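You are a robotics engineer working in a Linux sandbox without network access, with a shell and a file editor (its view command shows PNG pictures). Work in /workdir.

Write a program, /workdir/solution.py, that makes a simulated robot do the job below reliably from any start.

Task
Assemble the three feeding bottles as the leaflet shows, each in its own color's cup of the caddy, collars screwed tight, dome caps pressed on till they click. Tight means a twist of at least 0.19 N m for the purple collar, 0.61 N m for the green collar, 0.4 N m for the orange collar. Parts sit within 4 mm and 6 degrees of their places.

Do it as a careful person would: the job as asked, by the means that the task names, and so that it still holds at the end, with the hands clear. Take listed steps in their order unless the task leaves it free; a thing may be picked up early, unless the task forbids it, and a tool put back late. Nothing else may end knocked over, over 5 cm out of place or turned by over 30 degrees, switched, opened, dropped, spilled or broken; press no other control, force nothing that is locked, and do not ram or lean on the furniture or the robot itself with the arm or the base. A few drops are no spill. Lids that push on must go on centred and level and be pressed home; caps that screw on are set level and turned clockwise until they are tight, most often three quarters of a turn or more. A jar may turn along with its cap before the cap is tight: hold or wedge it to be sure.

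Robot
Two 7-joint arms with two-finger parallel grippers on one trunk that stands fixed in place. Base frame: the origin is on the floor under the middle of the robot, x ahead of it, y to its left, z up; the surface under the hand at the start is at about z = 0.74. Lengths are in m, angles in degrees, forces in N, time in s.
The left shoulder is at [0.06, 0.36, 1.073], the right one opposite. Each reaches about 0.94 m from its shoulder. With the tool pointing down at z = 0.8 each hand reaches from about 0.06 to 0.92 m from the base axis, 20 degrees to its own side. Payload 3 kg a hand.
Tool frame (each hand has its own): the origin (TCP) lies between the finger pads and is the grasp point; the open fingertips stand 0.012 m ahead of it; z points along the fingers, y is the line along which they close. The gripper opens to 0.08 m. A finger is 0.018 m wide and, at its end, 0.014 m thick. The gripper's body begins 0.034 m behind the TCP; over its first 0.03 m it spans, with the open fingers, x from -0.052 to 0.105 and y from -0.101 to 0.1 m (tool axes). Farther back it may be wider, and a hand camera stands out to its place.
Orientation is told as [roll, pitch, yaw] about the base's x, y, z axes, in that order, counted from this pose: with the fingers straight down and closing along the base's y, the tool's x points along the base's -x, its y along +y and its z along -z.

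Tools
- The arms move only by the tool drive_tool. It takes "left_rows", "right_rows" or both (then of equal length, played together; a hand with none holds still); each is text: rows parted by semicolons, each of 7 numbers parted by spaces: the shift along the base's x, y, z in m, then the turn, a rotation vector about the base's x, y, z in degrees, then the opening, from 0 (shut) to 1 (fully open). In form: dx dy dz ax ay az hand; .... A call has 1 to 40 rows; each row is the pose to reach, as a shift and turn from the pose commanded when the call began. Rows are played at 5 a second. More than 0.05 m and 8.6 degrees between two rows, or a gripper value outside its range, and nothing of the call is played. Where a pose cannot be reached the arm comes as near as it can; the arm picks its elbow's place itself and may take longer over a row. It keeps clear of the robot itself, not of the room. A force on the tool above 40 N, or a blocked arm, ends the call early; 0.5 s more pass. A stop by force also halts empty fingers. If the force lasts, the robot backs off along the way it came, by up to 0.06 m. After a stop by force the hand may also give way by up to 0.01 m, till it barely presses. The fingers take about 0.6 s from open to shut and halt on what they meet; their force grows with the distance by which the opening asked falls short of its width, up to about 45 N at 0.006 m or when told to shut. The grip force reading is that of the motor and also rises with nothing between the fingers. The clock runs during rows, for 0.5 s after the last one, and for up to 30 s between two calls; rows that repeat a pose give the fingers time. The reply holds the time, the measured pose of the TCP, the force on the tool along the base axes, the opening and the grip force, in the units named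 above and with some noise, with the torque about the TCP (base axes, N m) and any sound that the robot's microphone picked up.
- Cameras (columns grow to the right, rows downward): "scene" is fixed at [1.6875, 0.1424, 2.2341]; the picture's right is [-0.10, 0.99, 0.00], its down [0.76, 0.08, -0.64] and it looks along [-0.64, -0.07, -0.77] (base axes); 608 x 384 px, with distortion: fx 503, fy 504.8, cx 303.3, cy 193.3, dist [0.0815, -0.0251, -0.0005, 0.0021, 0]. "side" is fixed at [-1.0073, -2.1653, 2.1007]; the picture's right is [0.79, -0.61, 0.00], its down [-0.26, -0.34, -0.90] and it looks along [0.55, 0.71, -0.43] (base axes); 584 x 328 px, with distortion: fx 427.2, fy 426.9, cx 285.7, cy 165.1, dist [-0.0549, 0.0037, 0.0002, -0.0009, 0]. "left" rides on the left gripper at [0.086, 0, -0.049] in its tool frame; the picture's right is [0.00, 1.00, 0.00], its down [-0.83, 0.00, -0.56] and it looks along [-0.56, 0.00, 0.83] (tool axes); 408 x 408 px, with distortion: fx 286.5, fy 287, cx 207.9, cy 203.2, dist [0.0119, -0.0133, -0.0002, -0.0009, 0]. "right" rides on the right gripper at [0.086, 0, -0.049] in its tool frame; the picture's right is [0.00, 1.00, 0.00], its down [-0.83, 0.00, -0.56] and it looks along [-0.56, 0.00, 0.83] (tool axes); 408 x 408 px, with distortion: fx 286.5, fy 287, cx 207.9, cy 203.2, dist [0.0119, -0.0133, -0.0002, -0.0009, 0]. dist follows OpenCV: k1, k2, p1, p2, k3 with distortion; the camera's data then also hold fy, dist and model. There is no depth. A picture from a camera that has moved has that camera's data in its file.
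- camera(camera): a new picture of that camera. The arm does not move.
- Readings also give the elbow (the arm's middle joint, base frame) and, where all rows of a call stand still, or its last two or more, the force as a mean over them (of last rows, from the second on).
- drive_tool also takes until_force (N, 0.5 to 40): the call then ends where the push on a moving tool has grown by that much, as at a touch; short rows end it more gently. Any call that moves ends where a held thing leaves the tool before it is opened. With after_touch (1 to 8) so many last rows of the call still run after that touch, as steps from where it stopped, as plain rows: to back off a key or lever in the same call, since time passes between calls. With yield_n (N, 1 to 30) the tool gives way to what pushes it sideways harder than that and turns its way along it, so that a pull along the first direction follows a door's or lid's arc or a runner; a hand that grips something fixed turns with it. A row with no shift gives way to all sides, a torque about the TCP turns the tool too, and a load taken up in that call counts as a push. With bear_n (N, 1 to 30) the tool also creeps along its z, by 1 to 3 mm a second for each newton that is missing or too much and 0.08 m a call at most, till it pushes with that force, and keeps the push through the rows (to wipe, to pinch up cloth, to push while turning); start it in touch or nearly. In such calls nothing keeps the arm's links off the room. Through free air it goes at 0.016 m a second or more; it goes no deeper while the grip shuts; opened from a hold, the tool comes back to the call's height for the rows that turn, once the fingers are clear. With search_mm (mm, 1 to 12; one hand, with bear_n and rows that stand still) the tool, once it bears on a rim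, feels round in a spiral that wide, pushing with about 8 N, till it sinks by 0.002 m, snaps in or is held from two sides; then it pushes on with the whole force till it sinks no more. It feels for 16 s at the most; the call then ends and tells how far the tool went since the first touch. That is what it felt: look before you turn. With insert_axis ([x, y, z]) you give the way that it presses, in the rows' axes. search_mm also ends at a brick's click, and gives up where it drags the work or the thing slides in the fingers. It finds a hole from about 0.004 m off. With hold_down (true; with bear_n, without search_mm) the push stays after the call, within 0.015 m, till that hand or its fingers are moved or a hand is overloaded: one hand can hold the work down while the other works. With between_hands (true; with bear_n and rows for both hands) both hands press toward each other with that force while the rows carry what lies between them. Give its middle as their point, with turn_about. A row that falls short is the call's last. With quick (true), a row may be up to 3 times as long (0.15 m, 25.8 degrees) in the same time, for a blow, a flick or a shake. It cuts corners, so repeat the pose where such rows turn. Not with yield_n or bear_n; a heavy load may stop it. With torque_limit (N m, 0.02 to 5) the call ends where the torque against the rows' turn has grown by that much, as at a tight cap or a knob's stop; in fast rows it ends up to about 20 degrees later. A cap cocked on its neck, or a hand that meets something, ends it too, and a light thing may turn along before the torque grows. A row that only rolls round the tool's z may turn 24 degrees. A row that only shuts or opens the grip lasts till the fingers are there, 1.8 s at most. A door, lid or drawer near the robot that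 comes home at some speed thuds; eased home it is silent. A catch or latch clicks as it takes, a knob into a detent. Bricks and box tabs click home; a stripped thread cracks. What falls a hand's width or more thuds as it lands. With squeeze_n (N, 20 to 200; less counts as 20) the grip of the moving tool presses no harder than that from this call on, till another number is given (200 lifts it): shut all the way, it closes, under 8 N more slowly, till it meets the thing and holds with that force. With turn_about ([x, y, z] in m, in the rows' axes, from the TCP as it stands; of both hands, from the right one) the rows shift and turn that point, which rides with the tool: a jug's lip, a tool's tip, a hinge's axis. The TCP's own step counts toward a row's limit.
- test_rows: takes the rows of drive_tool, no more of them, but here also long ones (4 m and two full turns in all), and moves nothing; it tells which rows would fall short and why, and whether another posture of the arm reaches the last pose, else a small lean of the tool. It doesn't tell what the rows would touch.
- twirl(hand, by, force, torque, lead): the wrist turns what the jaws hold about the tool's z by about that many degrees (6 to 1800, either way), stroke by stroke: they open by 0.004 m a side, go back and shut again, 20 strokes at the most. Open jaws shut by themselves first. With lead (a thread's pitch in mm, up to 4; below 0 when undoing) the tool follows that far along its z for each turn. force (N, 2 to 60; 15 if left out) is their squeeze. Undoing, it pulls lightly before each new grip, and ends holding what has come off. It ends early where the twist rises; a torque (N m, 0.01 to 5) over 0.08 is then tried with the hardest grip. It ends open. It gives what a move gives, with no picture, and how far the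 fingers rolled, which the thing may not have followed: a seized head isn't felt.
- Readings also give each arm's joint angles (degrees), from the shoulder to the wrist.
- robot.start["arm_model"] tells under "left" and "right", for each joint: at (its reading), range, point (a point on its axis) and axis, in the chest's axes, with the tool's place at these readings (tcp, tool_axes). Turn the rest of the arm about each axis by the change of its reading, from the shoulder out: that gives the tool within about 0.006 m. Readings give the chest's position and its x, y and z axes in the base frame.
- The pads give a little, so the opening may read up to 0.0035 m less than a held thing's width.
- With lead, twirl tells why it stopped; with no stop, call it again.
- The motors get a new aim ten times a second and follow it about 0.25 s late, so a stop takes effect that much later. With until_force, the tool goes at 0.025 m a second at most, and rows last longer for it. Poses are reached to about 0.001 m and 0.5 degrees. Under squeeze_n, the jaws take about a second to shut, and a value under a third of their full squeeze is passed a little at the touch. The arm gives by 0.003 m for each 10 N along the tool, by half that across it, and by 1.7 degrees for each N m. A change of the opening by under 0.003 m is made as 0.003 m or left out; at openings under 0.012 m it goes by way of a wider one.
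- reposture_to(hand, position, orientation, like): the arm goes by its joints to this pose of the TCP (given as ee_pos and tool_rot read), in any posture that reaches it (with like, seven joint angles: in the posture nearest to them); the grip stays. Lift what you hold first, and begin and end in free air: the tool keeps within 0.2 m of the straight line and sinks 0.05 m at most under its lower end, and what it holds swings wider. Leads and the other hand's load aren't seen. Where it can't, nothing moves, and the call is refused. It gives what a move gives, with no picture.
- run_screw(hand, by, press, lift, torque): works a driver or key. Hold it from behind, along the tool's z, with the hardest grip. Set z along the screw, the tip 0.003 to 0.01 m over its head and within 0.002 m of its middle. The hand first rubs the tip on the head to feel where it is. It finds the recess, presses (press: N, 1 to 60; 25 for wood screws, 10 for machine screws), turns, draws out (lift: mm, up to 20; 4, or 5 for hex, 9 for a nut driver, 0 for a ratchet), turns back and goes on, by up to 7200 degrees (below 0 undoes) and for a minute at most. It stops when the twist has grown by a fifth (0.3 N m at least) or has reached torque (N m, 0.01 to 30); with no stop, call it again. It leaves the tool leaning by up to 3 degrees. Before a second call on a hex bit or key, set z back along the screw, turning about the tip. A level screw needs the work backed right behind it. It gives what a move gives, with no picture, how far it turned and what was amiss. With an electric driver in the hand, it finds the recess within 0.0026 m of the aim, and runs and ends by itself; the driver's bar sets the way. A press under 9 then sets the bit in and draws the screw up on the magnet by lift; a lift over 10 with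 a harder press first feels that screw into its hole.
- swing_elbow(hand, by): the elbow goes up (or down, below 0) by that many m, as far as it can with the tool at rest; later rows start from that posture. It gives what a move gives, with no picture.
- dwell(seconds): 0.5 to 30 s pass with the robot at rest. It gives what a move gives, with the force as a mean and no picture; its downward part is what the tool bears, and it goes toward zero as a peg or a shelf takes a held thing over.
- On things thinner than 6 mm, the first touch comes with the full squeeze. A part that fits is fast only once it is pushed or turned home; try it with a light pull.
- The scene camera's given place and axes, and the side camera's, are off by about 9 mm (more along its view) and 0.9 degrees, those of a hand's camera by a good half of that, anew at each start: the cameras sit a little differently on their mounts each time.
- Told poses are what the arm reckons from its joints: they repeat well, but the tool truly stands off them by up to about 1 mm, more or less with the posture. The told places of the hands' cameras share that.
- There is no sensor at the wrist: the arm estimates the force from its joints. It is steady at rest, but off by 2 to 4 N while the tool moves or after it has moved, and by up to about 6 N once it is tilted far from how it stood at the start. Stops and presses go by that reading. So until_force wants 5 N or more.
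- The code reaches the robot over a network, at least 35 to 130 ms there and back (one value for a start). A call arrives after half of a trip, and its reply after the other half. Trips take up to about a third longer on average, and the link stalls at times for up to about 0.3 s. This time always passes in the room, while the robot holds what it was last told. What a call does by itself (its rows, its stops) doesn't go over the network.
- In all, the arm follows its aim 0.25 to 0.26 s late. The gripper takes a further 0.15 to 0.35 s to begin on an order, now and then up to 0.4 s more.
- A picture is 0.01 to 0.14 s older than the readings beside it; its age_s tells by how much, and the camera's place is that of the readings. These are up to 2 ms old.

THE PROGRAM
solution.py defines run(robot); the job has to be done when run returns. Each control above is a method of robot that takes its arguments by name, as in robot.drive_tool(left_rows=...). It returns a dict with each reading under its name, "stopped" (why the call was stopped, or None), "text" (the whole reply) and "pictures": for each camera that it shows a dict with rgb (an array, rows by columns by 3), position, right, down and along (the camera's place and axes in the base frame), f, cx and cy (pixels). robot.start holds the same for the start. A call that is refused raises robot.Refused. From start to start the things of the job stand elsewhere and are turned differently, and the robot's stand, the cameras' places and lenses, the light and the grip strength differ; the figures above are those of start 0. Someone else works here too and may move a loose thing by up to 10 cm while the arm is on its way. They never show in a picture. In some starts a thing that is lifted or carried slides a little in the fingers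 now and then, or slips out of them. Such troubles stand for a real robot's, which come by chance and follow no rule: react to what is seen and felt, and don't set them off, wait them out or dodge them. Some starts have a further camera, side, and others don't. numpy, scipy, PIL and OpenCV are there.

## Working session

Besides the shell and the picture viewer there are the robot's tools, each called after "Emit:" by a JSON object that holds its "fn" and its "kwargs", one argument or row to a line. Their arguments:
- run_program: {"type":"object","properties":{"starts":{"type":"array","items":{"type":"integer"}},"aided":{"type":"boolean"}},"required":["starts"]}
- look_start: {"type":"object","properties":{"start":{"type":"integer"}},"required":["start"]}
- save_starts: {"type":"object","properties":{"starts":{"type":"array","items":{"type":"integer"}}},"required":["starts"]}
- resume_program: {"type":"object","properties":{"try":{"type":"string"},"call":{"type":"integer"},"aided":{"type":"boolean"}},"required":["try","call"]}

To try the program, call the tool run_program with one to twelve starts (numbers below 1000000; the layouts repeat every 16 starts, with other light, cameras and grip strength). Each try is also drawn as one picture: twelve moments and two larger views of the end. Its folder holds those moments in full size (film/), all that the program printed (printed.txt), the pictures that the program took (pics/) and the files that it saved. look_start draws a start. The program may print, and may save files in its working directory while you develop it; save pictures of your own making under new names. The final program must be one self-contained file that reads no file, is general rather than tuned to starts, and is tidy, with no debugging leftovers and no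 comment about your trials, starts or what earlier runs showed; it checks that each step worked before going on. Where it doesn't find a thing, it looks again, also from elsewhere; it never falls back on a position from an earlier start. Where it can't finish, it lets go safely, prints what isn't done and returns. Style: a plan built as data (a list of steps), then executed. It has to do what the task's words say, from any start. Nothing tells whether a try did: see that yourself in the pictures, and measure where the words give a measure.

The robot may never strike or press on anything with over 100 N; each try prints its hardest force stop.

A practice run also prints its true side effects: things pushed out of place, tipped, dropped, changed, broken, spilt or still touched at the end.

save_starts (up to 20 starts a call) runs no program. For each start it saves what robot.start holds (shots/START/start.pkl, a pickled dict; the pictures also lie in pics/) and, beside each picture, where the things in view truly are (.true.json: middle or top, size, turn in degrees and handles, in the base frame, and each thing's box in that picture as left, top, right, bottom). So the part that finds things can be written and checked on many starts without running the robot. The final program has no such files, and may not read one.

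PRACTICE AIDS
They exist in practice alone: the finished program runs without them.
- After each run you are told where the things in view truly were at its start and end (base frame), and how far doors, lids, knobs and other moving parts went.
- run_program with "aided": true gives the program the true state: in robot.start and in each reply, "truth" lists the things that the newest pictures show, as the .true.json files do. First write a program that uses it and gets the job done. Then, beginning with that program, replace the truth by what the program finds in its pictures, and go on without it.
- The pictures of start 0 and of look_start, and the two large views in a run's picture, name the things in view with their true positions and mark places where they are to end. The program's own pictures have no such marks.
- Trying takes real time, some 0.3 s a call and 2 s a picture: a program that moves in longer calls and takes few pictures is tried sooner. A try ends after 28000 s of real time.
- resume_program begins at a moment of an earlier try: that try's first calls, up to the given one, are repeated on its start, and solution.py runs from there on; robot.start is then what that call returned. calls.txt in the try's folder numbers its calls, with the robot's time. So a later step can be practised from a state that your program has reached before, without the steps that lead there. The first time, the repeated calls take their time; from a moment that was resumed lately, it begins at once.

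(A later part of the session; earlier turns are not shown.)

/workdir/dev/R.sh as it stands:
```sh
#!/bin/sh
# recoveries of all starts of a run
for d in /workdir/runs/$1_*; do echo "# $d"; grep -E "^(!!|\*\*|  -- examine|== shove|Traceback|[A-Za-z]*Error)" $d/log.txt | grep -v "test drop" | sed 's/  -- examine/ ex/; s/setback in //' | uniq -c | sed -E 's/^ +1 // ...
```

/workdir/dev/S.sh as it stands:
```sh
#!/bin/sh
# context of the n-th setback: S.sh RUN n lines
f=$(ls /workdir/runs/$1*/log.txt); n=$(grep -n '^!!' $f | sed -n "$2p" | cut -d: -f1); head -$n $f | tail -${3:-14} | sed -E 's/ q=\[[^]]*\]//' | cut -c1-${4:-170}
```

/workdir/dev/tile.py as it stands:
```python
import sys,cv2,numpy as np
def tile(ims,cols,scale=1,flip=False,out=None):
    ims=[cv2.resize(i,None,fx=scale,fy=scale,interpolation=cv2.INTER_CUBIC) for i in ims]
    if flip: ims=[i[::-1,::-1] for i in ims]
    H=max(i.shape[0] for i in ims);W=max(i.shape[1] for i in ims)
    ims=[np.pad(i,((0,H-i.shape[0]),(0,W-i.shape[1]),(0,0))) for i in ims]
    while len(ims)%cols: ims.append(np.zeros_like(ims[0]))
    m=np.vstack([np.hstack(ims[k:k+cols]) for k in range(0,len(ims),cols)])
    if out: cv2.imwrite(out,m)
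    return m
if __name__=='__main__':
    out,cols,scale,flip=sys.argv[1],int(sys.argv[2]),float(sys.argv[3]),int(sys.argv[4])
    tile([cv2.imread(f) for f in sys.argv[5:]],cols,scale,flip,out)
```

```bash
cd /workdir/dev; sed -n 481,940p src/60_job.py; cat src/70_plan.py
```

```text
    def let_go(self, arm):
        for thing in self.held(arm):
            thing.pinch = None
        arm.load = []
        self.mover.release(arm, arm.width + 0.016)

    def see_held(self, arm, view):
        """Measure how the load sits in the fingers: as taken or lower, unless it plainly isn't."""
        held, (ahead, across, along) = self.held(arm), arm.axes.T
        slid, swung = [thing.copy() for thing in held], [thing.copy() for thing in held]
        others = self.things(held)
        for span, turn in ((0.009, 12.0), (0.003, 3.0)):
            shifts = [Freedom(across, 0.003), Freedom(along, span)]
            swing = [Freedom(across, turn, arm.pos)]
            fit(slid, [view], shifts + swing * (len(held) > 1), slid + others)
            fit(swung, [view], shifts + swing + [Freedom(ahead, span)], swung + others)
        best = swung if swung[0].score > slid[0].score + 0.15 else slid
        if best[0].score >= FAIR_FIT:
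            for thing, copy in zip(held, best):
                thing.take_place_of(copy)
            self.hold(arm, held)

    def upright_pose(self, arm, base, yaw):
        """The pose at which the load stands upright with its base at this point."""
        pitch = upright_pitch(arm.load[0])
        return np.array([*(base - tool_axes(yaw, pitch) @ arm.load[0][1]), yaw, pitch])

    def free_spot(self, arm, takers):
        """The pose at which the arm best sets its load down for one of the takers."""
        thing, (_, pitch, height) = arm.load[0][0], best_release(arm.load[0])
        middle = as_carried(arm.load[0], pitch).middle
        others = self.finished_pile() + self.things([thing, *self.on_caddy()])
        points = self.ground.inland()
        room = np.min([plate_distance(self.cups, points) - 0.04]
                      + [np.linalg.norm((points - other.middle)[:, :2], axis=1)
                         - (0.08 if other.shape.sleeve else 0.03) for other in others], axis=0)
        wanted = 0.12 if thing.fallen else 0.075
        costs = np.linalg.norm(points - thing.middle, axis=1) + 8.0 * np.maximum(wanted - room, 0.0)
        for point in points[np.argsort(costs)]:
            there = Thing(thing.kind, thing.colour, point)

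            def pose_for(yaw):
                shift = Rotation.from_euler('z', yaw, degrees=True).apply(middle)
                return pose_at(point - shift, TABLE + height, yaw, pitch)

            if any(taker.slack(pose_at(point, TABLE, 0.0)) > (0.15 if thing.fallen else 0.02)
                   and self.grasp(taker, there, things=others) for taker in takers):
                option = self.best_yaw(arm, pose_for, arm.width + 0.016, there, [thing], others)
                if option:
                    return option[1]
        raise Setback(f'there is no free place for the {thing}')

    def set_down(self, arm, takers):
        """Put the load on a free part of the table, as upright as the hand allows."""
        thing = self.held(arm)[0]
        self.rise(arm, self.cruise(arm))
        self.see_held(arm, self.look(arm))
        pose = self.free_spot(arm, takers)
        self.come_over(arm, pose)
        self.expect_no_change(self.look(arm))
        self.descend(arm, raised(pose, 0.014))
        spare = pose[2] - TABLE - hand_depth(pose[4]) - 0.001
        self.lower(arm, raised(pose, -np.clip(spare, 0.0, 0.008)))
        self.let_go(arm)
        if thing.lean < 45.0:
            thing.base, thing.axis = np.array([*thing.base[:2], TABLE]), UP
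        self.rise(arm, self.cruise(arm))

    def shift(self, thing, takers):
        """Move a thing to a free place; else a neighbour that is in the way; else shove it."""
        hemmed_in = not self.any_grasp(thing) and self.any_grasp(thing, self.on_caddy())
        for other in sorted(self.loose if hemmed_in else [thing], key=lambda other: apart(other, thing)):
            if apart(other, thing) < 0.15 and (grasp := self.any_grasp(other)):
                fallen = other.fallen
                self.take(grasp[0], other, grasp[1])
                self.set_down(grasp[0], takers if other is thing else self.arms)
                if fallen:
                    self.find_again(other)
                return
        self.shove(thing)

    def shove_start(self, thing, way, far):
        """The arm and the pose from which shut fingers can push a thing this way, or None."""
        options = []
        heights = (0.05, 0.025, 0.075, 0.098) if thing.shape.sleeve else (thing.shape.middle,)
        for height, up, side, pitch in itertools.product(
                heights, (0.0, 0.012, 0.022), (0, 90, 180, 270), (0.0, -20.0, 20.0)):
            point = thing.at(height)
            z = max(point[2] + up, TABLE + hand_depth(pitch) + 0.005)
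            pose, hand = pose_at(point, z, way + side, pitch), hand_points(0.0) @ tool_axes(way + side, pitch).T
            while np.min(thing.distance(pose[:3] + hand)) < 0.003:
                pose[:3] -= 0.004 * heading(way)
            for arm in self.arms if z < thing.bounds[1] - 0.002 else ():
                start = pose_at(pose, z, nearest_turn(pose[3], np.mean(arm.yaws(point))), pitch)
                path = [start + [*(share * far * heading(way)), 0.0, 0.0] for share in (0.0, 0.5, 1.0)]
                if all(self.allowed(arm, at) and self.clearance(arm, at, 0.0, [thing]) > 0.003 for at in path):
                    options.append((abs(height - heights[0]) + up + abs(pitch) / 1000
                                    + 0.05 * self.failures(start), arm, start))
        return min(options, key=lambda option: option[0])[1:] if options else None

    def shove(self, thing):
        """Push a thing that no grasp can take to where one can."""
        spine = thing.base + np.outer(np.linspace(0.2, 0.8, 4) * thing.shape.height, thing.axis)
        room = min(thing.shape.radius, np.min(self.gap(spine, [thing]))) - 0.004
        ways = bearing(thing.axis) + np.arange(0.0, 360.0, 30.0)
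        for far, way in itertools.product((0.04, 0.08, 0.13), ways):
            moved = Thing(thing.kind, thing.colour, thing.base + 0.8 * far * heading(way), thing.axis)
            swept = np.vstack([spine + share * far * heading(way) for share in np.linspace(0.1, 1.1, 8)])
            if (np.min(self.gap(swept, [thing])) > room and self.ground.holds(swept).all()
                    and self.any_grasp(moved, self.things([thing]))
                    and (option := self.shove_start(thing, way, far))):
                break
        else:
            raise Setback(f'the {thing} cannot be reached')
        arm, start = option
        arm.opening = 0.0
        self.failed.append(start)
        self.come_over(arm, start)
        self.expect_no_change(self.look(arm))
        self.descend(arm, start)
        self.mover.push(arm, start + [*(far * heading(way)), 0.0, 0.0], until_force=15.0)
        self.mover.move(arm, arm.pose - [*(0.006 * heading(way)), 0.0, 0.0])
        self.rise(arm, self.cruise(arm))
        arm.opening, thing.base = 1.0, moved.base
        self.find_again(thing)

    def fetch(self, kind, colour):
        """Take a part with an arm that can work over its cup, by way of the table if need be."""
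        cup = self.cup(colour)
        takers = self.serving(cup.base)
        for _ in range(7):
            parts = [thing for thing in self.loose if thing.sort == seated(kind, colour, UP).sort]
            if not takers or not parts:
                raise Setback(f'the {cup} is out of reach' if parts else f'no {kind} is in sight')
            options = [(option[0] + 3.0 * apart(thing, cup) - arm.slack(option[1]),
                        option[1], arm, thing)
                       for arm, thing in itertools.product(takers, parts)
                       if not thing.fallen and (option := self.grasp(arm, thing))]
            if options:
                _, pose, arm, thing = min(options, key=lambda option: option[0])
                self.take(arm, thing, pose)
                return arm, thing
            self.shift(next((thing for thing in parts if self.any_grasp(thing)), parts[0]), takers)
        raise Setback(f'the {kind} cannot be taken upright')

    # ---- putting a part on the caddy

    def aim_point(self, view, kind, colour, held):
        """Where the axis of the cup, or of what stands in it, is seen."""
        if kind == 'bottle':
            copies = self.fit_caddy([view], 0.008, 4.0, colour, self.loose + held)
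            if copies[0].score < 0.35:
                raise Setback('the caddy is not where it was')
            for thing, copy in zip(self.on_caddy(), copies):
                thing.take_place_of(copy)
            return self.cup(colour).base
        below = {'nipple': ['bottle'], 'collar': ['bottle', 'nipple'], 'dome': ['collar']}[kind]
        marks = [self.stacks[colour][name] for name in below]
        if not all([self.sight(view, mark, 0.006) for mark in marks]):
            raise Setback(f'the {colour} bottle is not as it was left')
        return np.mean([mark.base for mark in marks], axis=0)

    def put_on(self, arm, colour):
        """Line the load up over its place and lower it till it touches."""
        held, cup = self.held(arm), self.cup(colour)
        kind = 'bottle' if held[0].shape.sleeve else held[0].kind
        pile = [cup, *(thing for thing in self.stacks[colour].values() if thing not in held)]
        top = max(thing.bounds[1] for thing in pile)
        rest = TABLE + KINDS[kind].seat + {'collar': THREAD_RISE, 'dome': 0.007}.get(kind, 0.0)
        first_touch = {'bottle': top, 'nipple': top, 'collar': rest + 0.009}.get(kind, rest)

        def pose_for(point, z, yaw):
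            return self.upright_pose(arm, np.array([*point[:2], z]), yaw)

        option = self.best_yaw(arm, lambda yaw: pose_for(cup.base, rest, yaw),
                               arm.width + 0.016, pile[-1], pile + held)
        if option is None:
            raise Setback(f'there is no room for the hand over the {colour} cup')
        yaw = option[1][3]
        hover = top + 0.03
        home = rest + {'bottle': 0.006, 'collar': 0.01}.get(kind, 0.003)
        self.travel(arm, arm.drawn_in(pose_for(pile[-1].base, hover, yaw)))
        for _ in range(3):
            view = self.look(arm)
            self.see_held(arm, view)
            point = self.aim_point(view, kind, colour, held)
            self.mover.move(arm, pose_for(point, top + 0.006, yaw), step=0.02)
            self.mover.settle(arm, pose_for(point, first_touch + 0.006, yaw))
            if self.feel_in(arm, pose_for(point, rest - 0.01, yaw), home):
                return
            self.mover.move(arm, arm.drawn_in(pose_for(point, hover, yaw)), step=0.02, hold=1)
        raise Setback(f'the {held[0]} does not go into its place')

    def feel_in(self, arm, goal, home):
        """Lower the load till its base is below home, trying beside the goal where it hangs."""
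        self.lower(arm, goal)
        way = bearing(arm.pos - goal[:3])
        for far, turn in NUDGES:
            if self.held(arm)[0].base[2] < home:
                break
            beside = goal + [*(far * heading(way + turn)), 0.0, 0.0]
            self.mover.move(arm, pose_at(beside, arm.pos[2] + 0.004, *goal[3:]), hold=3)
            self.lower(arm, beside)
        return self.held(arm)[0].base[2] < home

    def check_seat(self, arm, thing, colour, above=0.0):
        """Look at a part from over its cup; it has to be level, centred and low enough."""
        cup = self.cup(colour)
        self.rise(arm, thing.bounds[1] + (0.06 if thing.shape.sleeve else 0.035))
        view, others = self.look(arm), self.things([thing])
        seat = TABLE + thing.shape.seat + above
        thing.base, thing.axis = np.array([*thing.base[:2], seat]), UP
        level = thing.copy()
        fit([level], [view], sliding(0.005), others)
        free = level.copy()
        if not thing.shape.sleeve:
            fit([free], [view], sliding(0.006) + [Freedom(UP, 0.009)], others)
        if level.score > 0.35 and abs(free.base[2] - seat) < 0.003 and apart(level, cup) < 0.007:
            thing.take_place_of(level)
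            return True
        thing.take_place_of(free)
        return False

    def seat(self, kind, colour):
        cup = self.cup(colour)
        for thing in list(self.loose):
            if (apart(thing, cup) < thing.shape.height / 2 + 0.02
                    and thing.sort != seated(kind, colour, UP).sort and thing.bounds[0] > TABLE + 0.005):
                self.shift(thing, self.arms)
        arm, thing = self.fetch(kind, colour)
        if apart(thing, cup) > 0.006 or thing.base[2] > TABLE + thing.shape.seat + 0.009:
            self.put_on(arm, colour)
        if kind == 'dome':
            self.press_home(arm)
        grip = arm.aim
        self.let_go(arm)
        if not self.check_seat(arm, thing, colour, THREAD_RISE if kind == 'collar' else 0.0):
            self.lower(arm, grip)
            self.shut(arm, thing, GENTLE)
            self.hold(arm, [thing])
            raise Setback(f'the {thing} does not sit right')
        self.loose.remove(thing)
        self.stacks[colour].update({kind: thing} if kind in PARTS else
                                   {part: seated(part, colour, thing.base) for part in PARTS[:3]})

    def press_home(self, arm):
        """Press the dome straight down, harder and harder, till it clicks."""
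        self.mover.jaws(arm, 0.0, squeeze_n=FIRM)
        clicked = self.press(arm, 32.0)
        self.ease_off(arm)
        dome, = self.held(arm)
        if not clicked and dome.base[2] > TABLE + dome.shape.seat + 0.002:
            raise Setback('the dome does not click')

    def press(self, arm, force):
        """Press down step by step till the force is there, or till it clicks. True if it did."""
        start, idle = arm.pos[2], arm.force[2]
        for _ in range(16):
            stop = self.mover.push(arm, raised(arm.aim, -0.0025), hold=1)
            if 'snap' in self.mover.heard or 'click' in self.mover.heard:
                return True
            if stop or arm.force[2] - idle > force or arm.pos[2] < start - 0.014:
                break
        return False

    def ease_off(self, arm):
        """Take the pressure off without lifting."""
        self.mover.push(arm, pose_at(arm.aim, arm.pos[2], *arm.aim[3:]), step=0.01, hold=1)

    # ---- screwing

    def nearest_arm(self, colour):
        cup = self.cup(colour)
        arms = self.serving(cup.base)
        if not arms:
            raise Setback(f'the {colour} cup is out of reach')
        return min(arms, key=lambda arm: np.linalg.norm((arm.pos - cup.base)[:2]))

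    def grip_collar(self, arm, colour, yaw):
        """Look at the collar from where the hand is, turn to the yaw and take it firmly."""
        collar = self.stacks[colour]['collar']
        arm.opening = (2 * collar.shape.radius + 0.014) / JAW_SPAN
        above = pose_at(collar.base, TABLE + 0.178, arm.pose[3])
        if np.linalg.norm((arm.pos - above[:3])[:2]) > 0.01:
            self.travel(arm, pose_at(above, above[2], yaw))
        else:
            self.mover.move(arm, above, step=0.02)
            self.mover.spin(arm, yaw)
        if not self.sight(self.look(arm), collar, 0.006):
            raise Setback(f'the {collar} is not where it was')
        self.mover.move(arm, pose_at(collar.base, COLLAR_GRIP_Z + 0.02, yaw), step=0.02)
        self.mover.settle(arm, pose_at(collar.base, COLLAR_GRIP_Z + 0.001, yaw))
        self.shut(arm, collar, FIRM)

    def run_down(self, colour):
        """Screw the collar on, pressing so that the bottle stays put, till it sinks no more."""
        arm, collar = self.nearest_arm(colour), self.stacks[colour]['collar']
        low, high = arm.yaws(collar.base)
        low, high, sunk = low + 15.0, high - 15.0, 0.0
        lead = THREAD_PITCH * (high - low) / 360.0
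        for _ in range(6):
            self.grip_collar(arm, colour, high)
            self.press(arm, 10.0)
            before = arm.pos[2]
            stop = self.mover.push(arm, pose_at(arm.aim, arm.aim[2] - lead / 2, low), turn=15.0, hold=1)
            sank = before - arm.pos[2]
            self.ease_off(arm)
            self.let_go(arm)
            if stop:
                raise Setback(stop)
            sunk += sank
            collar.base = collar.base - sank * UP
            if sank < 0.6 * lead and sunk > 0.6 * THREAD_RISE:
                break
        if not self.check_seat(arm, collar, colour):
            raise Setback(f'the {collar} has not gone down its thread')

    def tighten(self, colour):
        """Lift the bottle by its collar, hold it with the other hand, twist, and put it back."""
        if not self.stacks[colour]:
            self.seat('assembly', colour)
        arm, stack = self.nearest_arm(colour), self.stacks[colour]
        holder, body = self.mover.other(arm), list(stack.values())
        yaw = self.best_yaw(arm, lambda yaw: pose_at(stack['collar'].base, COLLAR_GRIP_Z, yaw),
                            0.07, stack['collar'], body + [self.cup(colour)])
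        if yaw is None:
            raise Setback(f'there is no room for the hand over the {colour} cup')
        self.grip_collar(arm, colour, yaw[1][3])
        for thing in body:
            thing.base = np.array([*stack['collar'].base[:2], thing.base[2]])
        self.hold(arm, body)
        self.mover.move(arm, raised(arm.pose, 0.04), step=0.01)
        self.travel(arm, mirrored(arm, STATION))
        self.see_held(arm, self.look(arm))
        bottle, way = stack['bottle'], arm.sign * 75.0
        grip = np.array([*(bottle.at(0.04) - 0.003 * heading(way)), way, -90.0])
        back = np.array([*heading(way), 0.0, 0.0])
        path = [raised(grip - 0.15 * back, 0.05) + [0, 0, 0, 0, 45.0], grip - 0.10 * back]
        holder.opening = 1.0
        for pose in path:
            self.mover.move(holder, pose)
        try:
            self.mover.move(holder, grip, step=0.02, hold=1)
            self.shut(holder, bottle, FIRM)
            twist = self.twist(arm, holder, TIGHT[colour] + TIGHT_MARGIN)
        finally:
            self.mover.release(holder, JAW_SPAN)
            for pose in [*path[::-1], mirrored(holder, PARK)]:
                self.mover.move(holder, pose)
        self.put_back(arm, colour)
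        if twist < TIGHT[colour] + TIGHT_MARGIN:
            raise Setback(f'the {colour} collar is not tight')

    def put_back(self, arm, colour):
        stack = self.stacks[colour]
        self.put_on(arm, colour)
        self.let_go(arm)
        for thing in stack.values():
            thing.base, thing.axis = np.array([*thing.base[:2], TABLE + thing.shape.seat]), UP
        if not self.check_seat(arm, stack['collar'], colour):
            raise Setback(f'the {colour} bottle does not sit right')

    def twist(self, arm, holder, goal):
        """Turn the collar in small steps till both arms feel the twist. Returns the most felt."""
        def felt():
            return (arm.torque[2] - holder.torque[2]) / 2

        self.mover.push(arm, arm.aim, hold=3)
        idle, twist, most = felt(), 0.0, 0.0
        while most < goal and arm.aim[3] > arm.yaws(arm.pos)[0] + 10.0:
            turn = np.clip((goal + 0.1 - twist) / 0.25, 1.0, 4.0)
            if self.mover.push(arm, arm.aim - [0, 0, 0, turn, 0], hold=3):
                break
            twist = felt() - idle
            most = max(most, twist)
        self.mover.push(arm, arm.aim + [0, 0, 0, max(twist, 0.0) / 0.3, 0], hold=1)
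        return most

    # ---- making room, and getting out of trouble

    def finished_pile(self, colours=COLOURS):
        """The caddy as it will stand once these bottles are assembled."""
        return self.cups + [seated(kind, colour, self.cup(colour).base)
                            for colour in colours for kind in PARTS]

    def make_room(self, colour):
        """Move aside the small parts that the hand could not take once this bottle is assembled."""
        pile = self.finished_pile(COLOURS[:COLOURS.index(colour) + 1])
        small = [thing for thing in self.loose if not thing.shape.sleeve]
        for thing in small:
            later = pile + [other for other in small if other is not thing]
            if not self.any_grasp(thing, later) and self.any_grasp(thing):
                self.shift(thing, self.arms)

    def free_hand(self, arm):
        """Put down what the arm still holds, or open the fingers, and lift the hand clear."""
        held = self.held(arm)
        for _ in range(2 if held else 0):
            self.mover.jaws(arm, 0.0)
        if held and arm.width > 0.012 and len(held) > 1:
            self.put_back(arm, held[0].colour)
        elif held and arm.width > 0.012:
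            self.set_down(arm, self.arms)
        elif held or arm.opening == 0.0:
            self.let_go(arm)
            if len(held) > 1:
                self.stacks[held[0].colour].clear()
                self.missing.append(('assembly', held[0].colour))
        if len(held) == 1:
            self.lose(held[0])
        arm.opening = max(arm.opening, 0.6)
        self.park(arm)

    def recover(self):
        """After a setback: empty both hands and look for everything anew."""
        for arm in sorted(self.arms, key=lambda arm: len(arm.load)):
            self.free_hand(arm)
        self.take_stock()

    # ---- the caddy

    def bring_caddy(self):
        """Slide the caddy nearer, by as little as will do, if a cup is out of reach."""
        if all(self.serving(cup.base) for cup in self.cups):
            return
        middle, options = self.cups[1].base, []
        along = bearing(self.cups[2].base - self.cups[0].base)
        for far, way, turn in itertools.product(
                (0.02, 0.035, 0.045, 0.07, 0.10, 0.14), range(120, 241, 10), range(-24, 25, 4)):
            row = [Thing('cup', cup.colour, middle + far * heading(way)
                         + (k - 1) * CUP_PITCH * heading(along + turn))
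                   for k, cup in enumerate(self.cups)]
            slack = min(max(arm.slack(pose_at(cup.base, TABLE + 0.185, 0.0)) for arm in self.arms)
                        for cup in row)
            if slack > 0.004:
                blocking = [thing for thing in self.loose
                            if plate_distance(row, thing.base) < thing.shape.radius + 0.006]
                cost = (far > 0.05) + 0.1 * len(blocking) + far + abs(turn) / 500 - 6.0 * min(slack, 0.015)
                options.append((cost, row, turn, blocking))
        if not options:
            raise Setback('the caddy cannot be brought within reach')
        _, row, turn, blocking = min(options, key=lambda option: option[0])
        for thing in blocking:
            self.shift(thing, self.arms)
        for k in (1, 0, 2):
            arm, pose = self.any_grasp(self.cups[k]) or (None, None)
            if arm and arm.reaches(pose + [*(row[k].base - self.cups[k].base), turn, 0.0]):
                break
        else:
            raise Setback('the caddy cannot be reached')
        self.take(arm, self.cups[k], pose, FIRM)
        arm.load = []
        shift = row[k].base - self.cups[k].base
        self.mover.move(arm, arm.pose + [*shift, turn, 0.0], step=0.005, turn=2.0)
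        self.let_go(arm)
        self.cups = row
        self.rise(arm, TABLE + 0.2)
        if not self.find_caddy([self.look(arm)]):
            raise Setback('the caddy is not where it should be')


# ---------------------------------------------------------------------------- the plan

ATTEMPTS = 6


@dataclass(frozen=True)
class Step:
    aim: str                  # what is true once the step is done
    call: tuple               # the method of Job that does it, and its arguments
    colour: str = None        # the bottle whose later steps build on it


def build_plan():
    """The steps in the order of the leaflet."""
    def seat(kind, colour):
        return Step(f'{kind} on the {colour} cup', ('seat', kind, colour), colour)

    plan = [Step('cameras aligned', ('align_cameras',)), Step('caddy within reach', ('bring_caddy',))]
    for colour in COLOURS:
        plan += [Step(f'room round the {colour} cup', ('make_room', colour)), seat('bottle', colour)]
    plan += [seat('nipple', colour) for colour in COLOURS]
    for colour in COLOURS:
        plan += [seat('collar', colour),
                 Step(f'{colour} collar screwed down', ('run_down', colour), colour),
                 Step(f'{colour} collar tight', ('tighten', colour), colour)]
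    plan += [seat('dome', colour) for colour in COLOURS]
    return plan


def next_step(plan, done, tries):
    """The first step that does not hold, leaving out what builds on a step given up."""
    stuck = set()
    for step in plan:
        if step.call not in done and not (step.colour and step.colour in stuck):
            if tries[step] < ATTEMPTS:
                return step
            stuck.add(step.colour)
    return None


def attempt(job, aim, action, *arguments):
    """Run one action of the job. True if it worked."""
    try:
        getattr(job, action)(*arguments)
    except (Setback, job.robot.Refused) as trouble:
        print(f'{aim}: {trouble}')
        return False
    return True


def run(robot):
    job, plan, tries = Job(robot), build_plan(), Counter()
    if not any(attempt(job, 'looking round', 'survey') for _ in range(2)):
        print('Not done: everything.')
        return
    while step := next_step(plan, job.done, tries):
        tries[step] += 1
        if attempt(job, step.aim, *step.call):
            job.done.add(step.call)
        else:
            any(attempt(job, 'recovering', 'recover') for _ in range(2))
    for arm in job.arms:
        attempt(job, 'clearing the hands', 'free_hand', arm)
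    undone = [step.aim for step in plan if step.call not in job.done]
    print('Not done: ' + '; '.join(undone) if undone else 'Done.')
```

```bash
cd /workdir/dev; cat rec.py hook.py; ./R.sh 036; cat T.py sh.py
```

```text
# ---- development recorder (not part of the final program)
import pickle as _pk, time as _time
class _Rec:
    def __init__(s,r):
        s.r=r; s.start=r.start; s.Refused=r.Refused; s.shots=[]; s.f=open('log.txt','w'); s.last=r.start; s.n=0; s.tag=''
    def log(s,*a): print(*a,file=s.f,flush=True)
    def __getattr__(s,name):
        fn=getattr(s.r,name)
        def call(**k):
            rep=fn(**k); s.n+=1
            if name=='camera':
                c=k['camera']
                s.shots.append(dict(cam=c,n=s.n,tag=s.tag,pic=rep['pictures'][c],truth=rep.get('truth'),read={a:b for a,b in s.last.items() if a not in('pictures','truth','arm_model')}))
                s.log(f'#{s.n} pic {len(s.shots)-1} {c}')
            elif name=='test_rows': s.log(f'#{s.n} test',rep['text'])
            else:
                s.last=rep; o={a:b for a,b in k.items() if not a.endswith('_rows')}
                for h in('left','right'):
                    if h+'_rows' in k or k.get('hand')==h:
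                        n=k.get(h+'_rows','').count(';')+1
                        s.log(f"#{s.n} [{rep['clock']:.0f}] {h[0].upper()} {n}r p={rep[h+'_ee_pos']} r={rep[h+'_tool_rot']} F={rep[h+'_contact_force']} Tz={rep[h+'_ft_torque'][2]} w={rep[h+'_gripper_width']} q={[round(v) for v in rep[h+'_joint angles']]} {o or ''}")
                ex=[l for l in rep['text'].split('\n') if not l.startswith(('left_','right_','clock','chest','left joints allow','right joints allow','stops so far','head pan'))]
                if ex: s.log('    >>',' | '.join(ex).replace('the force on the tool changed by as much as was asked; the commanded pose now lies on the row'+chr(39)+'s line, as far along as the tool got','touch')[:400])
            return rep
        return call
    def save(s): _pk.dump(s.shots,open('shots.pkl','wb'))

import traceback as _tb
_run=run
def _tp(rob,t):
    T=rob.shots[-1]['truth'] if rob.shots else None
    if not T: return ''
    key={'bottle':'feeding','assembly':'feeding','cup':'caddy'}.get(t.kind,t.kind); c=t.at(0.053 if t.shape.sleeve else t.shape.height/2)
    C=[x for x in T if key in x['name'] and (t.kind in('nipple','cup') or t.colour in x['name'])]
    if not C: return 'true:-'
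    x=min(C,key=lambda x:np.linalg.norm(np.array(x['centre'])-c)); p=np.array(x['centre'],float)
    if t.kind=='cup': p=p+(COLOURS.index(t.colour)-1)*CUP_PITCH*heading(x['yaw']); p[2]=c[2]
    return f"err={np.round((c-p)*1000,1)} tilt={x['tilt']}"
def run(robot):
    rob=_Rec(robot)
    def D(t): return f'{t} {np.round(t.base,4)} lean={t.lean:.1f} s={t.score:.2f} {_tp(rob,t)}'
    def wrap(name,after=None):
        fn=getattr(Job,name)
        def w(self,*a,**k):
            if after is None: rob.tag=name; rob.log('==',name,*[str(x) if not isinstance(x,Arm) else x.side for x in a if not isinstance(x,(np.ndarray,list))])
            try: r=fn(self,*a,**k)
            except Setback as e:
                if not getattr(e,'told',0): rob.log('!! setback in',name,e); e.told=1
                raise
            if after: rob.log('  --',name,after(self,r,*a))
            return r
        setattr(Job,name,w)
    if not getattr(Job,'wrapped',0):
        Job.wrapped=1
        for n in('seat','run_down','tighten','bring_caddy','set_down','take','put_on','press_home','recover','shift','shove'):
            if hasattr(Job,n): wrap(n)
        wrap('survey',lambda j,r:'\n     '.join(['']+[D(t) for t in j.things()]+[str(np.round(a.mount,4)) for a in j.arms]+[str(np.round(j.ground.foot[10:-10:6],2).tolist())]))
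        wrap('take_stock',lambda j,r:f'{len(j.loose)} loose, missing {j.missing} cup '+D(j.cups[1]))
        wrap('examine',lambda j,r,p,c:f'{r} {c} {np.round(p,3)} '+(D(j.loose[-1]) if r else ''))
        wrap('align_cameras',lambda j,r:str([np.round(np.r_[a.mount[:3]*1000,np.degrees(a.mount[3:])],2).tolist() for a in j.arms]))
        wrap('sight',lambda j,r,v,t,*a:f'{r} '+D(t))
        wrap('see_held',lambda j,r,a,v:D(a.load[0][0])+f' in tool {np.round(a.load[0][1]*1000,1)} {np.round(np.degrees(a.load[0][2][:2]),1)}')
        wrap('aim_point',lambda j,r,v,k,c,h:f'{np.round(r,4)} '+(D(j.cup(c)) if k=='bottle' else ''))
        wrap('check_seat',lambda j,r,a,t,*x:f'{r} '+D(t))
        wrap('twist',lambda j,r,*a:f'{r:.2f}')
    if CHAOS and 'stop' in CHAOS:
        globals().setdefault('_bp',build_plan); globals()['build_plan']=lambda:_bp()[:CHAOS['stop']]
    if CHAOS:
        rng=np.random.default_rng(int(abs(robot.start['left_ee_pos'][0])*1e4)+CHAOS_SEED); cross=getattr(Mover,'cross0',Mover.cross); Mover.cross0=cross; left=[CHAOS_MAX]
        def slip(self,arm,goal):
            if arm.load and left[0] and rng.random()<CHAOS.get('assembly' if len(arm.load)>1 else arm.load[0][0].kind,0) and not arm.load[0][0].fallen and abs(goal[4])<3 and np.linalg.norm((goal-arm.aim)[:2])>0.05:
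                left[0]-=1; arm.rebase(); line=[arm.drawn_in(p) for p in arm.line(goal,0.04,7.)]; k=int(max(0,rng.random()*1.5-0.5)*len(line)) if CHAOS_SEED<100 else int(len(line)*rng.uniform(0.65,0.95)); line=(line+[goal]*3)[:k+3]
                if k>36: return cross(self,arm,goal)
                rows=arm.rows(line).split(';'); w=(arm.width+0.006)/0.08
                rows=[r if i<k else ' '.join(r.split()[:6]+[str(w)]) for i,r in enumerate(rows)]
                arm.read(self.robot.drive_tool(**{arm.side+'_rows':';'.join(rows)}),line[-1][3]); arm.rebase()
                rob.log('** dropped',*[str(l[0]) for l in arm.load],k,'of',len(line)); raise Setback(f'test drop of {arm.load[0][0]} {len(arm.load)}')
            cross(self,arm,goal)
        Mover.cross=slip
    try: _run(rob)
    except Exception: rob.log(_tb.format_exc()); print(_tb.format_exc()[-300:])
    finally: rob.save()
# /workdir/runs/036_start0
!! align_cameras something on the table has been moved
 ex True green [ 0.588 -0.326 0.765] green bottle [ 0.598 -0.3361 0.7364] lean=0.1 s=0.75 err=[-0.1 -1. -3.6] tilt=0
** dropped purple bottle 0 of 3
 ex True purple [0.724 0.283 0.772] purple bottle [0.688 0.2444 0.768 ] lean=90.0 s=0.90 err=[ 0.5 -0.4 0. ] tilt=90
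 ex True purple [0.44 0.3 0.78] purple bottle [0.4398 0.2998 0.74 ] lean=0.0 s=0.77 err=[-0.2 -0.2 0. ] tilt=0
** dropped green bottle 0 of 3
 ex True green [ 0.659 -0.26 0.771] green bottle [ 0.6143 -0.2814 0.768 ] lean=90.0 s=0.75 err=[-1. -1.1 0. ] tilt=90
 ex True green [ 0.52 -0.4 0.78] green bottle [ 0.5182 -0.4005 0.74 ] lean=0.0 s=0.77 err=[-0.8 -1.5 0. ] tilt=0
** dropped green bottle 0 of 3
 ex True green [ 0.55 -0.34 0.75] green bottle [ 0.5385 -0.3638 0.74 ] lean=0.0 s=0.78 err=[-0.5 -0.8 0. ] tilt=0
** dropped green bottle 7 of 10
 ex False green [ 0.718 -0.033 0.765] 
 ex True green [ 0.68 -0.067 0.812] green bottle [ 0.7178 -0.0826 0.7761] lean=122.7 s=0.70 err=[-16.5 -11.9 -60.6] tilt=22
== shove green bottle
!! shove the green bottle cannot be reached
 ex True green [ 0.718 -0.035 0.766] green bottle [ 0.6816 -0.0463 0.7754] lean=124.3 s=0.66 err=[-18.6 -22.9 -62.4] tilt=22
== shove green bottle
!! shove the green bottle cannot be reached
 ex True green [ 0.722 -0.037 0.767] green bottle [ 0.7178 -0.086 0.7661] lean=112.5 s=0.75 err=[-21.2 -19.1 -62.2] tilt=22
== shove green bottle
!! shove the green bottle cannot be reached
 ex True green [ 0.723 -0.032 0.762] green bottle [ 0.719 -0.0786 0.7808] lean=117.1 s=0.62 err=[-18.2 -13.7 -51.3] tilt=22
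# /workdir/runs/036_start10
** dropped purple bottle 5 of 8
 ex False purple [ 0.71 -0.28 0.764] 
 ex False purple [0.68 0.3 0.76] 
 ex False purple [ 0.7 -0.27 0.75] 
 ex False purple [ 0.78 -0.01 0.75] 
!! seat no bottle is in sight
 ex False purple [ 0.708 -0.287 0.765] 
 ex False purple [0.68 0.3 0.78] 
 ex False purple [ 0.71 -0.28 0.75] 
 ex False purple [ 0.78 -0.01 0.75] 
!! seat no bottle is in sight
 ex False purple [ 0.71 -0.3 0.75] 
 ex True purple [0.745 0.105 0.8 ] purple bottle [0.7535 0.0772 0.7489] lean=5.7 s=0.69 err=[-1.2 2. -0.4] tilt=0
** dropped orange bottle 0 of 3
 ex True orange [0.663 0.266 0.762] orange bottle [0.6711 0.269 0.74 ] lean=0.0 s=0.60 err=[-0.9 0. 0. ] tilt=0
# /workdir/runs/036_start3
** dropped purple bottle 0 of 3
 ex True purple [0.736 0.091 0.784] purple bottle [0.7235 0.046 0.768 ] lean=90.0 s=0.87 err=[0.3 0.9 0. ] tilt=90
 ex True purple [0.58 0.26 0.768] purple bottle [0.5545 0.229 0.768 ] lean=90.0 s=0.92 err=[-0.2 0.4 1. ] tilt=91
 ex True purple [0.601 0.26 0.78 ] purple bottle [0.5998 0.2601 0.74 ] lean=0.0 s=0.74 err=[-0.2 0.1 0. ] tilt=0
** dropped green bottle 3 of 6
 ex True green [ 0.56 -0.3 0.778] green bottle [ 0.554 -0.3328 0.768 ] lean=90.0 s=0.89 err=[ 1.4 -0.2 0. ] tilt=90
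 ex True orange [ 0.513 -0.25 0.756] nipple [ 0.5157 -0.2512 0.74 ] lean=0.0 s=0.82 err=[ 1.7 -0.2 0.6] tilt=0
 ex True green [ 0.519 -0.4 0.78 ] green bottle [ 0.5198 -0.398 0.74 ] lean=0.0 s=0.62 err=[ 1.8 -1. 0. ] tilt=0
# /workdir/runs/036_start5
** dropped green bottle 1 of 4
 ex True green [ 0.595 -0.194 0.769] green bottle [ 0.6302 -0.1858 0.768 ] lean=90.0 s=0.93 err=[0.4 0.6 0. ] tilt=90
!! examine out of reach
 2 !! recover out of reach
!! seat no bottle is in sight
 2 !! recover out of reach
!! seat no bottle is in sight
 2 !! recover out of reach
!! seat no bottle is in sight
 2 !! recover out of reach
!! seat no bottle is in sight
 2 !! recover out of reach
!! take out of reach
 2 !! recover out of reach
!! take out of reach
 2 !! recover out of reach
!! take out of reach
 2 !! recover out of reach
!! take out of reach
 2 !! recover out of reach
!! take out of reach
 2 !! recover out of reach
!! take out of reach
 2 !! recover out of reach
# /workdir/runs/036_start7
!! align_cameras something on the table has been moved
 ex True purple [0.562 0.313 0.764] purple bottle [0.5702 0.3262 0.74 ] lean=0.0 s=0.77 err=[-0.8 0.2 0. ] tilt=0
!! put_on stopped in row 4 (right hand): the held thing left the tool; the commanded pose is now the measured one
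 ex True orange [0.527 0.061 0.786] orange bottle [0.5364 0.025 0.768 ] lean=90.0 s=0.93 err=[-0.3 -0.1 0. ] tilt=90
 ex True orange [0.46 0.019 0.767] orange bottle [ 0.4936 -0.0013 0.768 ] lean=90.0 s=0.93 err=[-0.5 0.9 0. ] tilt=90
 ex True orange [0.44 0.02 0.78] orange bottle [0.4397 0.023 0.74 ] lean=0.0 s=0.60 err=[-0.3 0. 0. ] tilt=0
** dropped orange bottle 0 of 3
 ex True orange [0.421 0.086 0.773] orange bottle [0.4435 0.057 0.768 ] lean=90.0 s=0.96 err=[-0.9 0.4 0. ] tilt=90
 3 !! set_down out of reach
!! take the right hand is not free
!! set_down out of reach
!! set_down stopped in row 3 (right hand): the held thing left the tool; the commanded pose is now the measured one
!! take the right hand is not free
 ex True orange [0.418 0.066 0.758] orange bottle [0.4194 0.0617 0.74 ] lean=0.0 s=0.65 err=[-0.6 0.7 0. ] tilt=0
** dropped orange bottle 8 of 11
 ex False orange [ 0.71 -0.17 0.82] 
 ex False orange [ 0.726 -0.286 0.754] 
 ex True orange [ 0.698 -0.177 0.817] orange bottle [ 0.7188 -0.1746 0.7568] lean=18.0 s=0.78 err=[ 2.9 0. -1.8] tilt=17
# /workdir/runs/036_start8
** dropped purple bottle 0 of 3
 ex True purple [ 0.582 -0.089 0.767] purple bottle [ 0.5482 -0.0702 0.768 ] lean=90.0 s=0.88 err=[0.6 0.8 0. ] tilt=90
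 ex True purple [ 0.38 -0.04 0.768] purple bottle [ 0.358 -0.0081 0.768 ] lean=90.0 s=0.90 err=[1.2 0.6 1. ] tilt=90
!! set_down out of reach
!! set_down stopped in row 1 (left hand): the held thing left the tool; the commanded pose is now the measured one
 ex True purple [ 0.46 -0.101 0.77 ] purple bottle [ 0.433 -0.073 0.768] lean=90.0 s=0.90 err=[1. 0.4 0. ] tilt=90
 ex True purple [ 0.38 -0.041 0.768] purple bottle [ 0.3579 -0.0094 0.768 ] lean=90.0 s=0.91 err=[1.4 0.5 0. ] tilt=90
 ex True purple [ 0.381 -0.04 0.78 ] purple bottle [ 0.3804 -0.038 0.74 ] lean=0.0 s=0.75 err=[ 1.4 -0. 0. ] tilt=0
** dropped orange bottle 0 of 3
 ex True orange [0.66 0.127 0.757] orange bottle [0.6821 0.133 0.74 ] lean=0.0 s=0.62 err=[-0.9 -0. 0. ] tilt=0
import pickle,sys
S=pickle.load(open(f'/workdir/runs/{sys.argv[1]}/shots.pkl','rb')); key=sys.argv[2]; last=None
for i,s in enumerate(S):
    x=[(t['centre'],t['tilt']) for t in s['truth'] or [] if key in t['name']]
    if x and (last is None or len(x)!=len(last) or any(abs(a[1]-b[1])>3 or max(abs(p-q) for p,q in zip(a[0],b[0]))>0.004 for a,b in zip(x,last))): print(i,s['n'],s['tag'],x)
    last=x or last
import pickle,sys,cv2
from tile import tile
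def shots(run): return pickle.load(open(f'/workdir/runs/{run}/shots.pkl','rb'))
if __name__=='__main__':
    S=shots(sys.argv[1]); idx=eval(sys.argv[2]); 
    tile([S[i]['pic']['rgb'][...,::-1] for i in idx],int(sys.argv[3]),float(sys.argv[4]) if len(sys.argv)>4 else 1,True,'/workdir/v/a.png')
```

```bash
cd /workdir/dev; ./S.sh 036_start5 1 26 230; echo ......; grep -n "out of reach" ../runs/036_start5/log.txt | head -4 | cut -c1-500; echo; n=$(grep -n '^!!' ../runs/036_start5/log.txt | head -1 | cut -d: -f1); sed -n "$((n-14)),$((n+8))p" ../runs/036_start5/log.txt | grep -o "^#[0-9]*\|q=\[[^]]*\]" | paste - - 
```

```text
#61 pic 15 left
  -- check_seat True purple bottle [ 0.7023 -0.0785  0.749 ] lean=0.0 s=0.85 err=[ 0.3 -0.5  0. ] tilt=0
== seat bottle green
== take right green bottle
#62 [95] L 1r p=[0.7028, -0.0782, 0.9271] r=[0.2, 0.0, -34.4] F=[-0.4, -0.2, -1.7] Tz=-0.01 w=0.0597 
#63 [99] L 18r p=[0.35, 0.4991, 1.0997] r=[-0.2, -0.2, 0.0] F=[0.3, -0.2, 0.1] Tz=0.1 w=0.0597 
#64 [101] R 1r p=[0.3504, -0.4997, 1.0998] r=[-0.1, 0.1, 0.1] F=[0.6, 0.9, 0.1] Tz=0.13 w=0.0799 {'hand': 'right', 'by': 0.3}
    >> right hand out of reach, approached as far as the arm can: row 1
#65 [104] R 12r p=[0.5854, -0.206, 0.8969] r=[0.1, 0.2, 16.3] F=[0.1, 0.3, -0.2] Tz=0.06 w=0.0591 
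#66 pic 16 right
  -- sight True green bottle [ 0.5854 -0.2063  0.74  ] lean=0.0 s=0.83 err=[0.4 0.7 0. ] tilt=0
#67 [106] R 6r p=[0.5858, -0.2068, 0.876] r=[0.1, 0.1, 16.2] F=[0.5, 1.0, 0.3] Tz=0.14 w=0.0591 {'until_force': 10.0}
#68 [107] R 4r p=[0.5848, -0.2057, 0.8763] r=[0.1, 0.1, 16.2] F=[0.7, 1.1, 0.5] Tz=0.08 w=0.0591 
#69 [108] R 4r p=[0.5856, -0.2068, 0.8763] r=[0.1, 0.1, 16.2] F=[0.6, 1.3, 0.3] Tz=0.06 w=0.0591 
#70 [110] R 4r p=[0.5857, -0.2063, 0.876] r=[0.1, 0.1, 16.2] F=[0.7, 1.2, 0.2] Tz=0.05 w=0.0591 
#71 pic 17 right
  -- sight True green bottle [ 0.5854 -0.2061  0.74  ] lean=0.0 s=0.86 err=[0.4 0.9 0. ] tilt=0
#72 [111] R 4r p=[0.5856, -0.2061, 0.876] r=[0.1, 0.1, 16.2] F=[0.6, 1.1, 0.1] Tz=0.07 w=0.0591 
#73 [114] R 9r p=[0.585, -0.2066, 0.8416] r=[0.1, 0.1, 16.2] F=[-0.5, 0.7, -0.8] Tz=0.1 w=0.0591 {'until_force': 6.0}
#74 [116] R 4r p=[0.5851, -0.2066, 0.8416] r=[0.1, 0.1, 16.2] F=[-0.4, 0.8, -0.9] Tz=0.07 w=0.0439 {'squeeze_n': 20}
== put_on right green
#75 [117] R 4r p=[0.585, -0.2061, 0.9785] r=[0.1, 0.2, 16.2] F=[0.4, 0.1, -0.3] Tz=0.15 w=0.0439 
#76 [118] R 4r p=[0.7078, -0.1634, 0.9786] r=[-0.1, 0.2, 37.1] F=[-0.3, -0.4, 0.0] Tz=0.16 w=0.0498 
    >> heard: thud
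** dropped green bottle 1 of 4
!! setback in put_on test drop of green bottle 1
......
52:    >> right hand out of reach, approached as far as the arm can: row 1
69:    >> left hand out of reach, approached as far as the arm can: row 1
104:    >> right hand out of reach, approached as far as the arm can: row 1
149:    >> right hand out of reach, approached as far as the arm can: row 1

#67	q=[1, 18, 15, 128, -8, 35, 5]
#68	q=[1, 18, 15, 128, -8, 35, 5]
#69	q=[1, 18, 15, 128, -8, 35, 5]
#70	q=[1, 18, 15, 128, -8, 35, 5]
#71	#72
q=[1, 18, 15, 128, -8, 35, 5]	#73
q=[2, 22, 14, 128, -10, 31, 7]	#74
q=[2, 22, 14, 128, -10, 31, 7]	#75
q=[0, 7, 16, 125, -2, 49, 2]	#76
q=[1, 29, 19, 94, -11, 59, -14]	#77
q=[1, 29, 19, 94, -11, 59, -14]	#78
q=[1, 29, 19, 94, -11, 59, -14]	#79
q=[1, 29, 19, 94, -11, 59, -14]	#80
q=[1, 29, 19, 94, -11, 59, -14]	#81
q=[-24, -43, -2, 153, -1, 70, -24]	#82
q=[9, -50, -29, 152, -22, 75, -4]	#83
q=[2, -40, 2, 145, 2, 75, 3]	
```

```bash
cd /workdir/dev; n=$(grep -n '^!! setback in set_down' ../runs/036_start7/log.txt | head -1 | cut -d: -f1); sed -n "$((n-16)),$((n+22))p" ../runs/036_start7/log.txt | cut -c1-330
```

```text
#314 [534] R 4r p=[0.3941, 0.143, 0.8262] r=[0.1, 44.9, 121.3] F=[0.1, 0.7, -0.8] Tz=-0.31 w=0.0659 q=[45, 49, 28, 90, -54, 87, -28] 
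#315 [535] R 4r p=[0.3927, 0.1428, 0.8253] r=[0.1, 44.9, 121.3] F=[-0.5, -0.3, -0.2] Tz=-0.14 w=0.0659 q=[45, 49, 28, 90, -54, 87, -27] 
#316 [536] R 4r p=[0.3937, 0.1435, 0.8264] r=[0.1, 44.9, 121.3] F=[-1.0, -1.1, -0.6] Tz=-0.14 w=0.0659 q=[45, 49, 28, 89, -54, 87, -28] 
#317 [540] R 15r p=[0.3938, 0.1434, 0.7682] r=[0.0, 44.9, 121.3] F=[-0.2, 0.7, 1.6] Tz=-0.16 w=0.0659 q=[47, 55, 26, 87, -56, 84, -25] {'until_force': 6.0}
#318 [543] R 4r p=[0.3939, 0.1434, 0.7682] r=[0.0, 44.9, 121.3] F=[-0.1, 0.8, 1.4] Tz=-0.17 w=0.0435 q=[47, 55, 26, 87, -56, 84, -25] {'squeeze_n': 20}
== set_down right
#319 [544] R 5r p=[0.3934, 0.1429, 0.9688] r=[0.2, 44.8, 121.3] F=[-1.2, 0.7, -2.4] Tz=-0.13 w=0.0435 q=[43, 36, 32, 90, -48, 96, -35] 
#320 pic 77 right
  -- see_held orange bottle [0.4489 0.0536 0.9692] lean=89.1 s=0.92 err=[ 2.4 -0.   1. ] tilt=89 in tool [74.8 -1.3 73.8] [-40.   0.]
#321 [545] R 1r p=[0.3934, 0.143, 0.9838] r=[0.1, 44.8, 121.3] F=[0.7, -0.2, -1.4] Tz=-0.25 w=0.0435 q=[43, 35, 32, 89, -48, 98, -36] 
#322 [546] R 1r p=[0.3926, 0.1435, 0.9838] r=[0.0, 44.9, 121.4] F=[-0.6, 0.3, -0.5] Tz=-0.21 w=0.0435 q=[51, 32, 22, 90, -44, 95, -39] {'hand': 'right', 'by': 0.3}
    >> right hand out of reach, approached as far as the arm can: row 1
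#323 [551] R 18r p=[0.4207, 0.0619, 0.9842] r=[-0.3, -44.3, 49.5] F=[-0.7, -1.1, -1.6] Tz=-0.24 w=0.0435 q=[-13, 20, 76, 142, 60, -27, -62] 
#324 pic 78 right
#325 [557] R 32r p=[0.4211, 0.0634, 0.8871] r=[-0.1, -44.1, 49.4] F=[1.3, 0.3, 0.1] Tz=0.02 w=0.0435 q=[50, 22, 0, 147, 1, -33, 0] {'until_force': 10.0}
    >> right hand out of reach, approached as far as the arm can: row 26 (row 26: joint 6 at its end (1 is at the shoulder); short by 0.004 m and 0.0 degrees)
!! setback in set_down out of reach
== recover
#326 [558] R 4r p=[0.4212, 0.0633, 0.8871] r=[-0.1, -44.1, 49.4] F=[1.4, 0.3, 0.1] Tz=0.02 w=0.0435 q=[50, 22, 0, 147, 1, -33, 0] 
#327 [560] R 4r p=[0.4212, 0.0633, 0.8871] r=[-0.1, -44.1, 49.4] F=[1.4, 0.4, 0.1] Tz=0.03 w=0.0435 q=[50, 22, 0, 147, 1, -33, 0] 
== set_down right
#328 [561] R 3r p=[0.4214, 0.063, 0.9846] r=[0.1, -43.6, 49.3] F=[1.2, -0.4, -1.3] Tz=-0.06 w=0.0435 q=[49, 4, 1, 150, 1, -17, -1] 
#329 pic 79 right
  -- see_held orange bottle [0.4214 0.0615 0.8804] lean=0.8 s=0.85 err=[ 1.9 -0.   0.4] tilt=1 in tool [72.7 -1.1 74.7] [-40.1  -0. ]
#330 [562] R 2r p=[0.4188, 0.0604, 0.9818] r=[0.1, -43.7, 49.3] F=[1.4, 0.3, -0.4] Tz=-0.02 w=0.0435 q=[49, 4, 1, 150, 1, -18, -1] 
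#331 pic 80 right
#332 [568] R 31r p=[0.42, 0.0611, 0.8822] r=[0.1, -43.7, 49.3] F=[0.6, -0.4, -0.5] Tz=-0.04 w=0.0435 q=[48, 22, 1, 147, 1, -33, -1] {'until_force': 10.0}
    >> right hand out of reach, approached as far as the arm can: row 26 (row 26: joint 6 at its end (1 is at the shoulder); short by 0.005 m and 1.0 degrees)
!! setback in set_down out of reach
== recover
#333 [569] R 4r p=[0.42, 0.0612, 0.8823] r=[0.1, -43.7, 49.3] F=[0.4, -0.4, -0.6] Tz=-0.04 w=0.0435 q=[48, 22, 1, 147, 1, -33, -1] 
#334 [570] R 4r p=[0.42, 0.0611, 0.8823] r=[0.1, -43.7, 49.3] F=[0.5, -0.5, -0.7] Tz=-0.03 w=0.0435 q=[48, 22, 1, 147, 1, -33, -1] 
== set_down right
#335 [572] R 3r p=[0.4196, 0.0613, 0.985] r=[0.2, -42.9, 49.2] F=[1.2, -0.3, -3.0] Tz=-0.13 w=0.0435 q=[48, 4, 2, 150, 1, -16, -1] 
#336 pic 81 right
  -- see_held orange bottle [0.4186 0.0586 0.8811] lean=1.5 s=0.71 err=[ 1.6 -0.5  0.1] tilt=1 in tool [72.7 -1.2 74.2] [-40.1   0. ]
#337 [573] R 2r p=[0.4194, 0.0607, 0.9816] r=[-0.5, -44.0, 49.7] F=[1.5, 0.2, -1.0] Tz=0.03 w=0.0435 q=[49, 5, 2, 150, 3, -19, -3] 
#338 pic 82 right
#339 [578] R 31r p=[0.4193, 0.0614, 0.8872] r=[0.1, -43.7, 49.3] F=[1.6, -0.4, -1.3] Tz=0.03 w=0.0435 q=[50, 22, 0, 148, 0, -33, 0] {'until_force': 10.0}
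```

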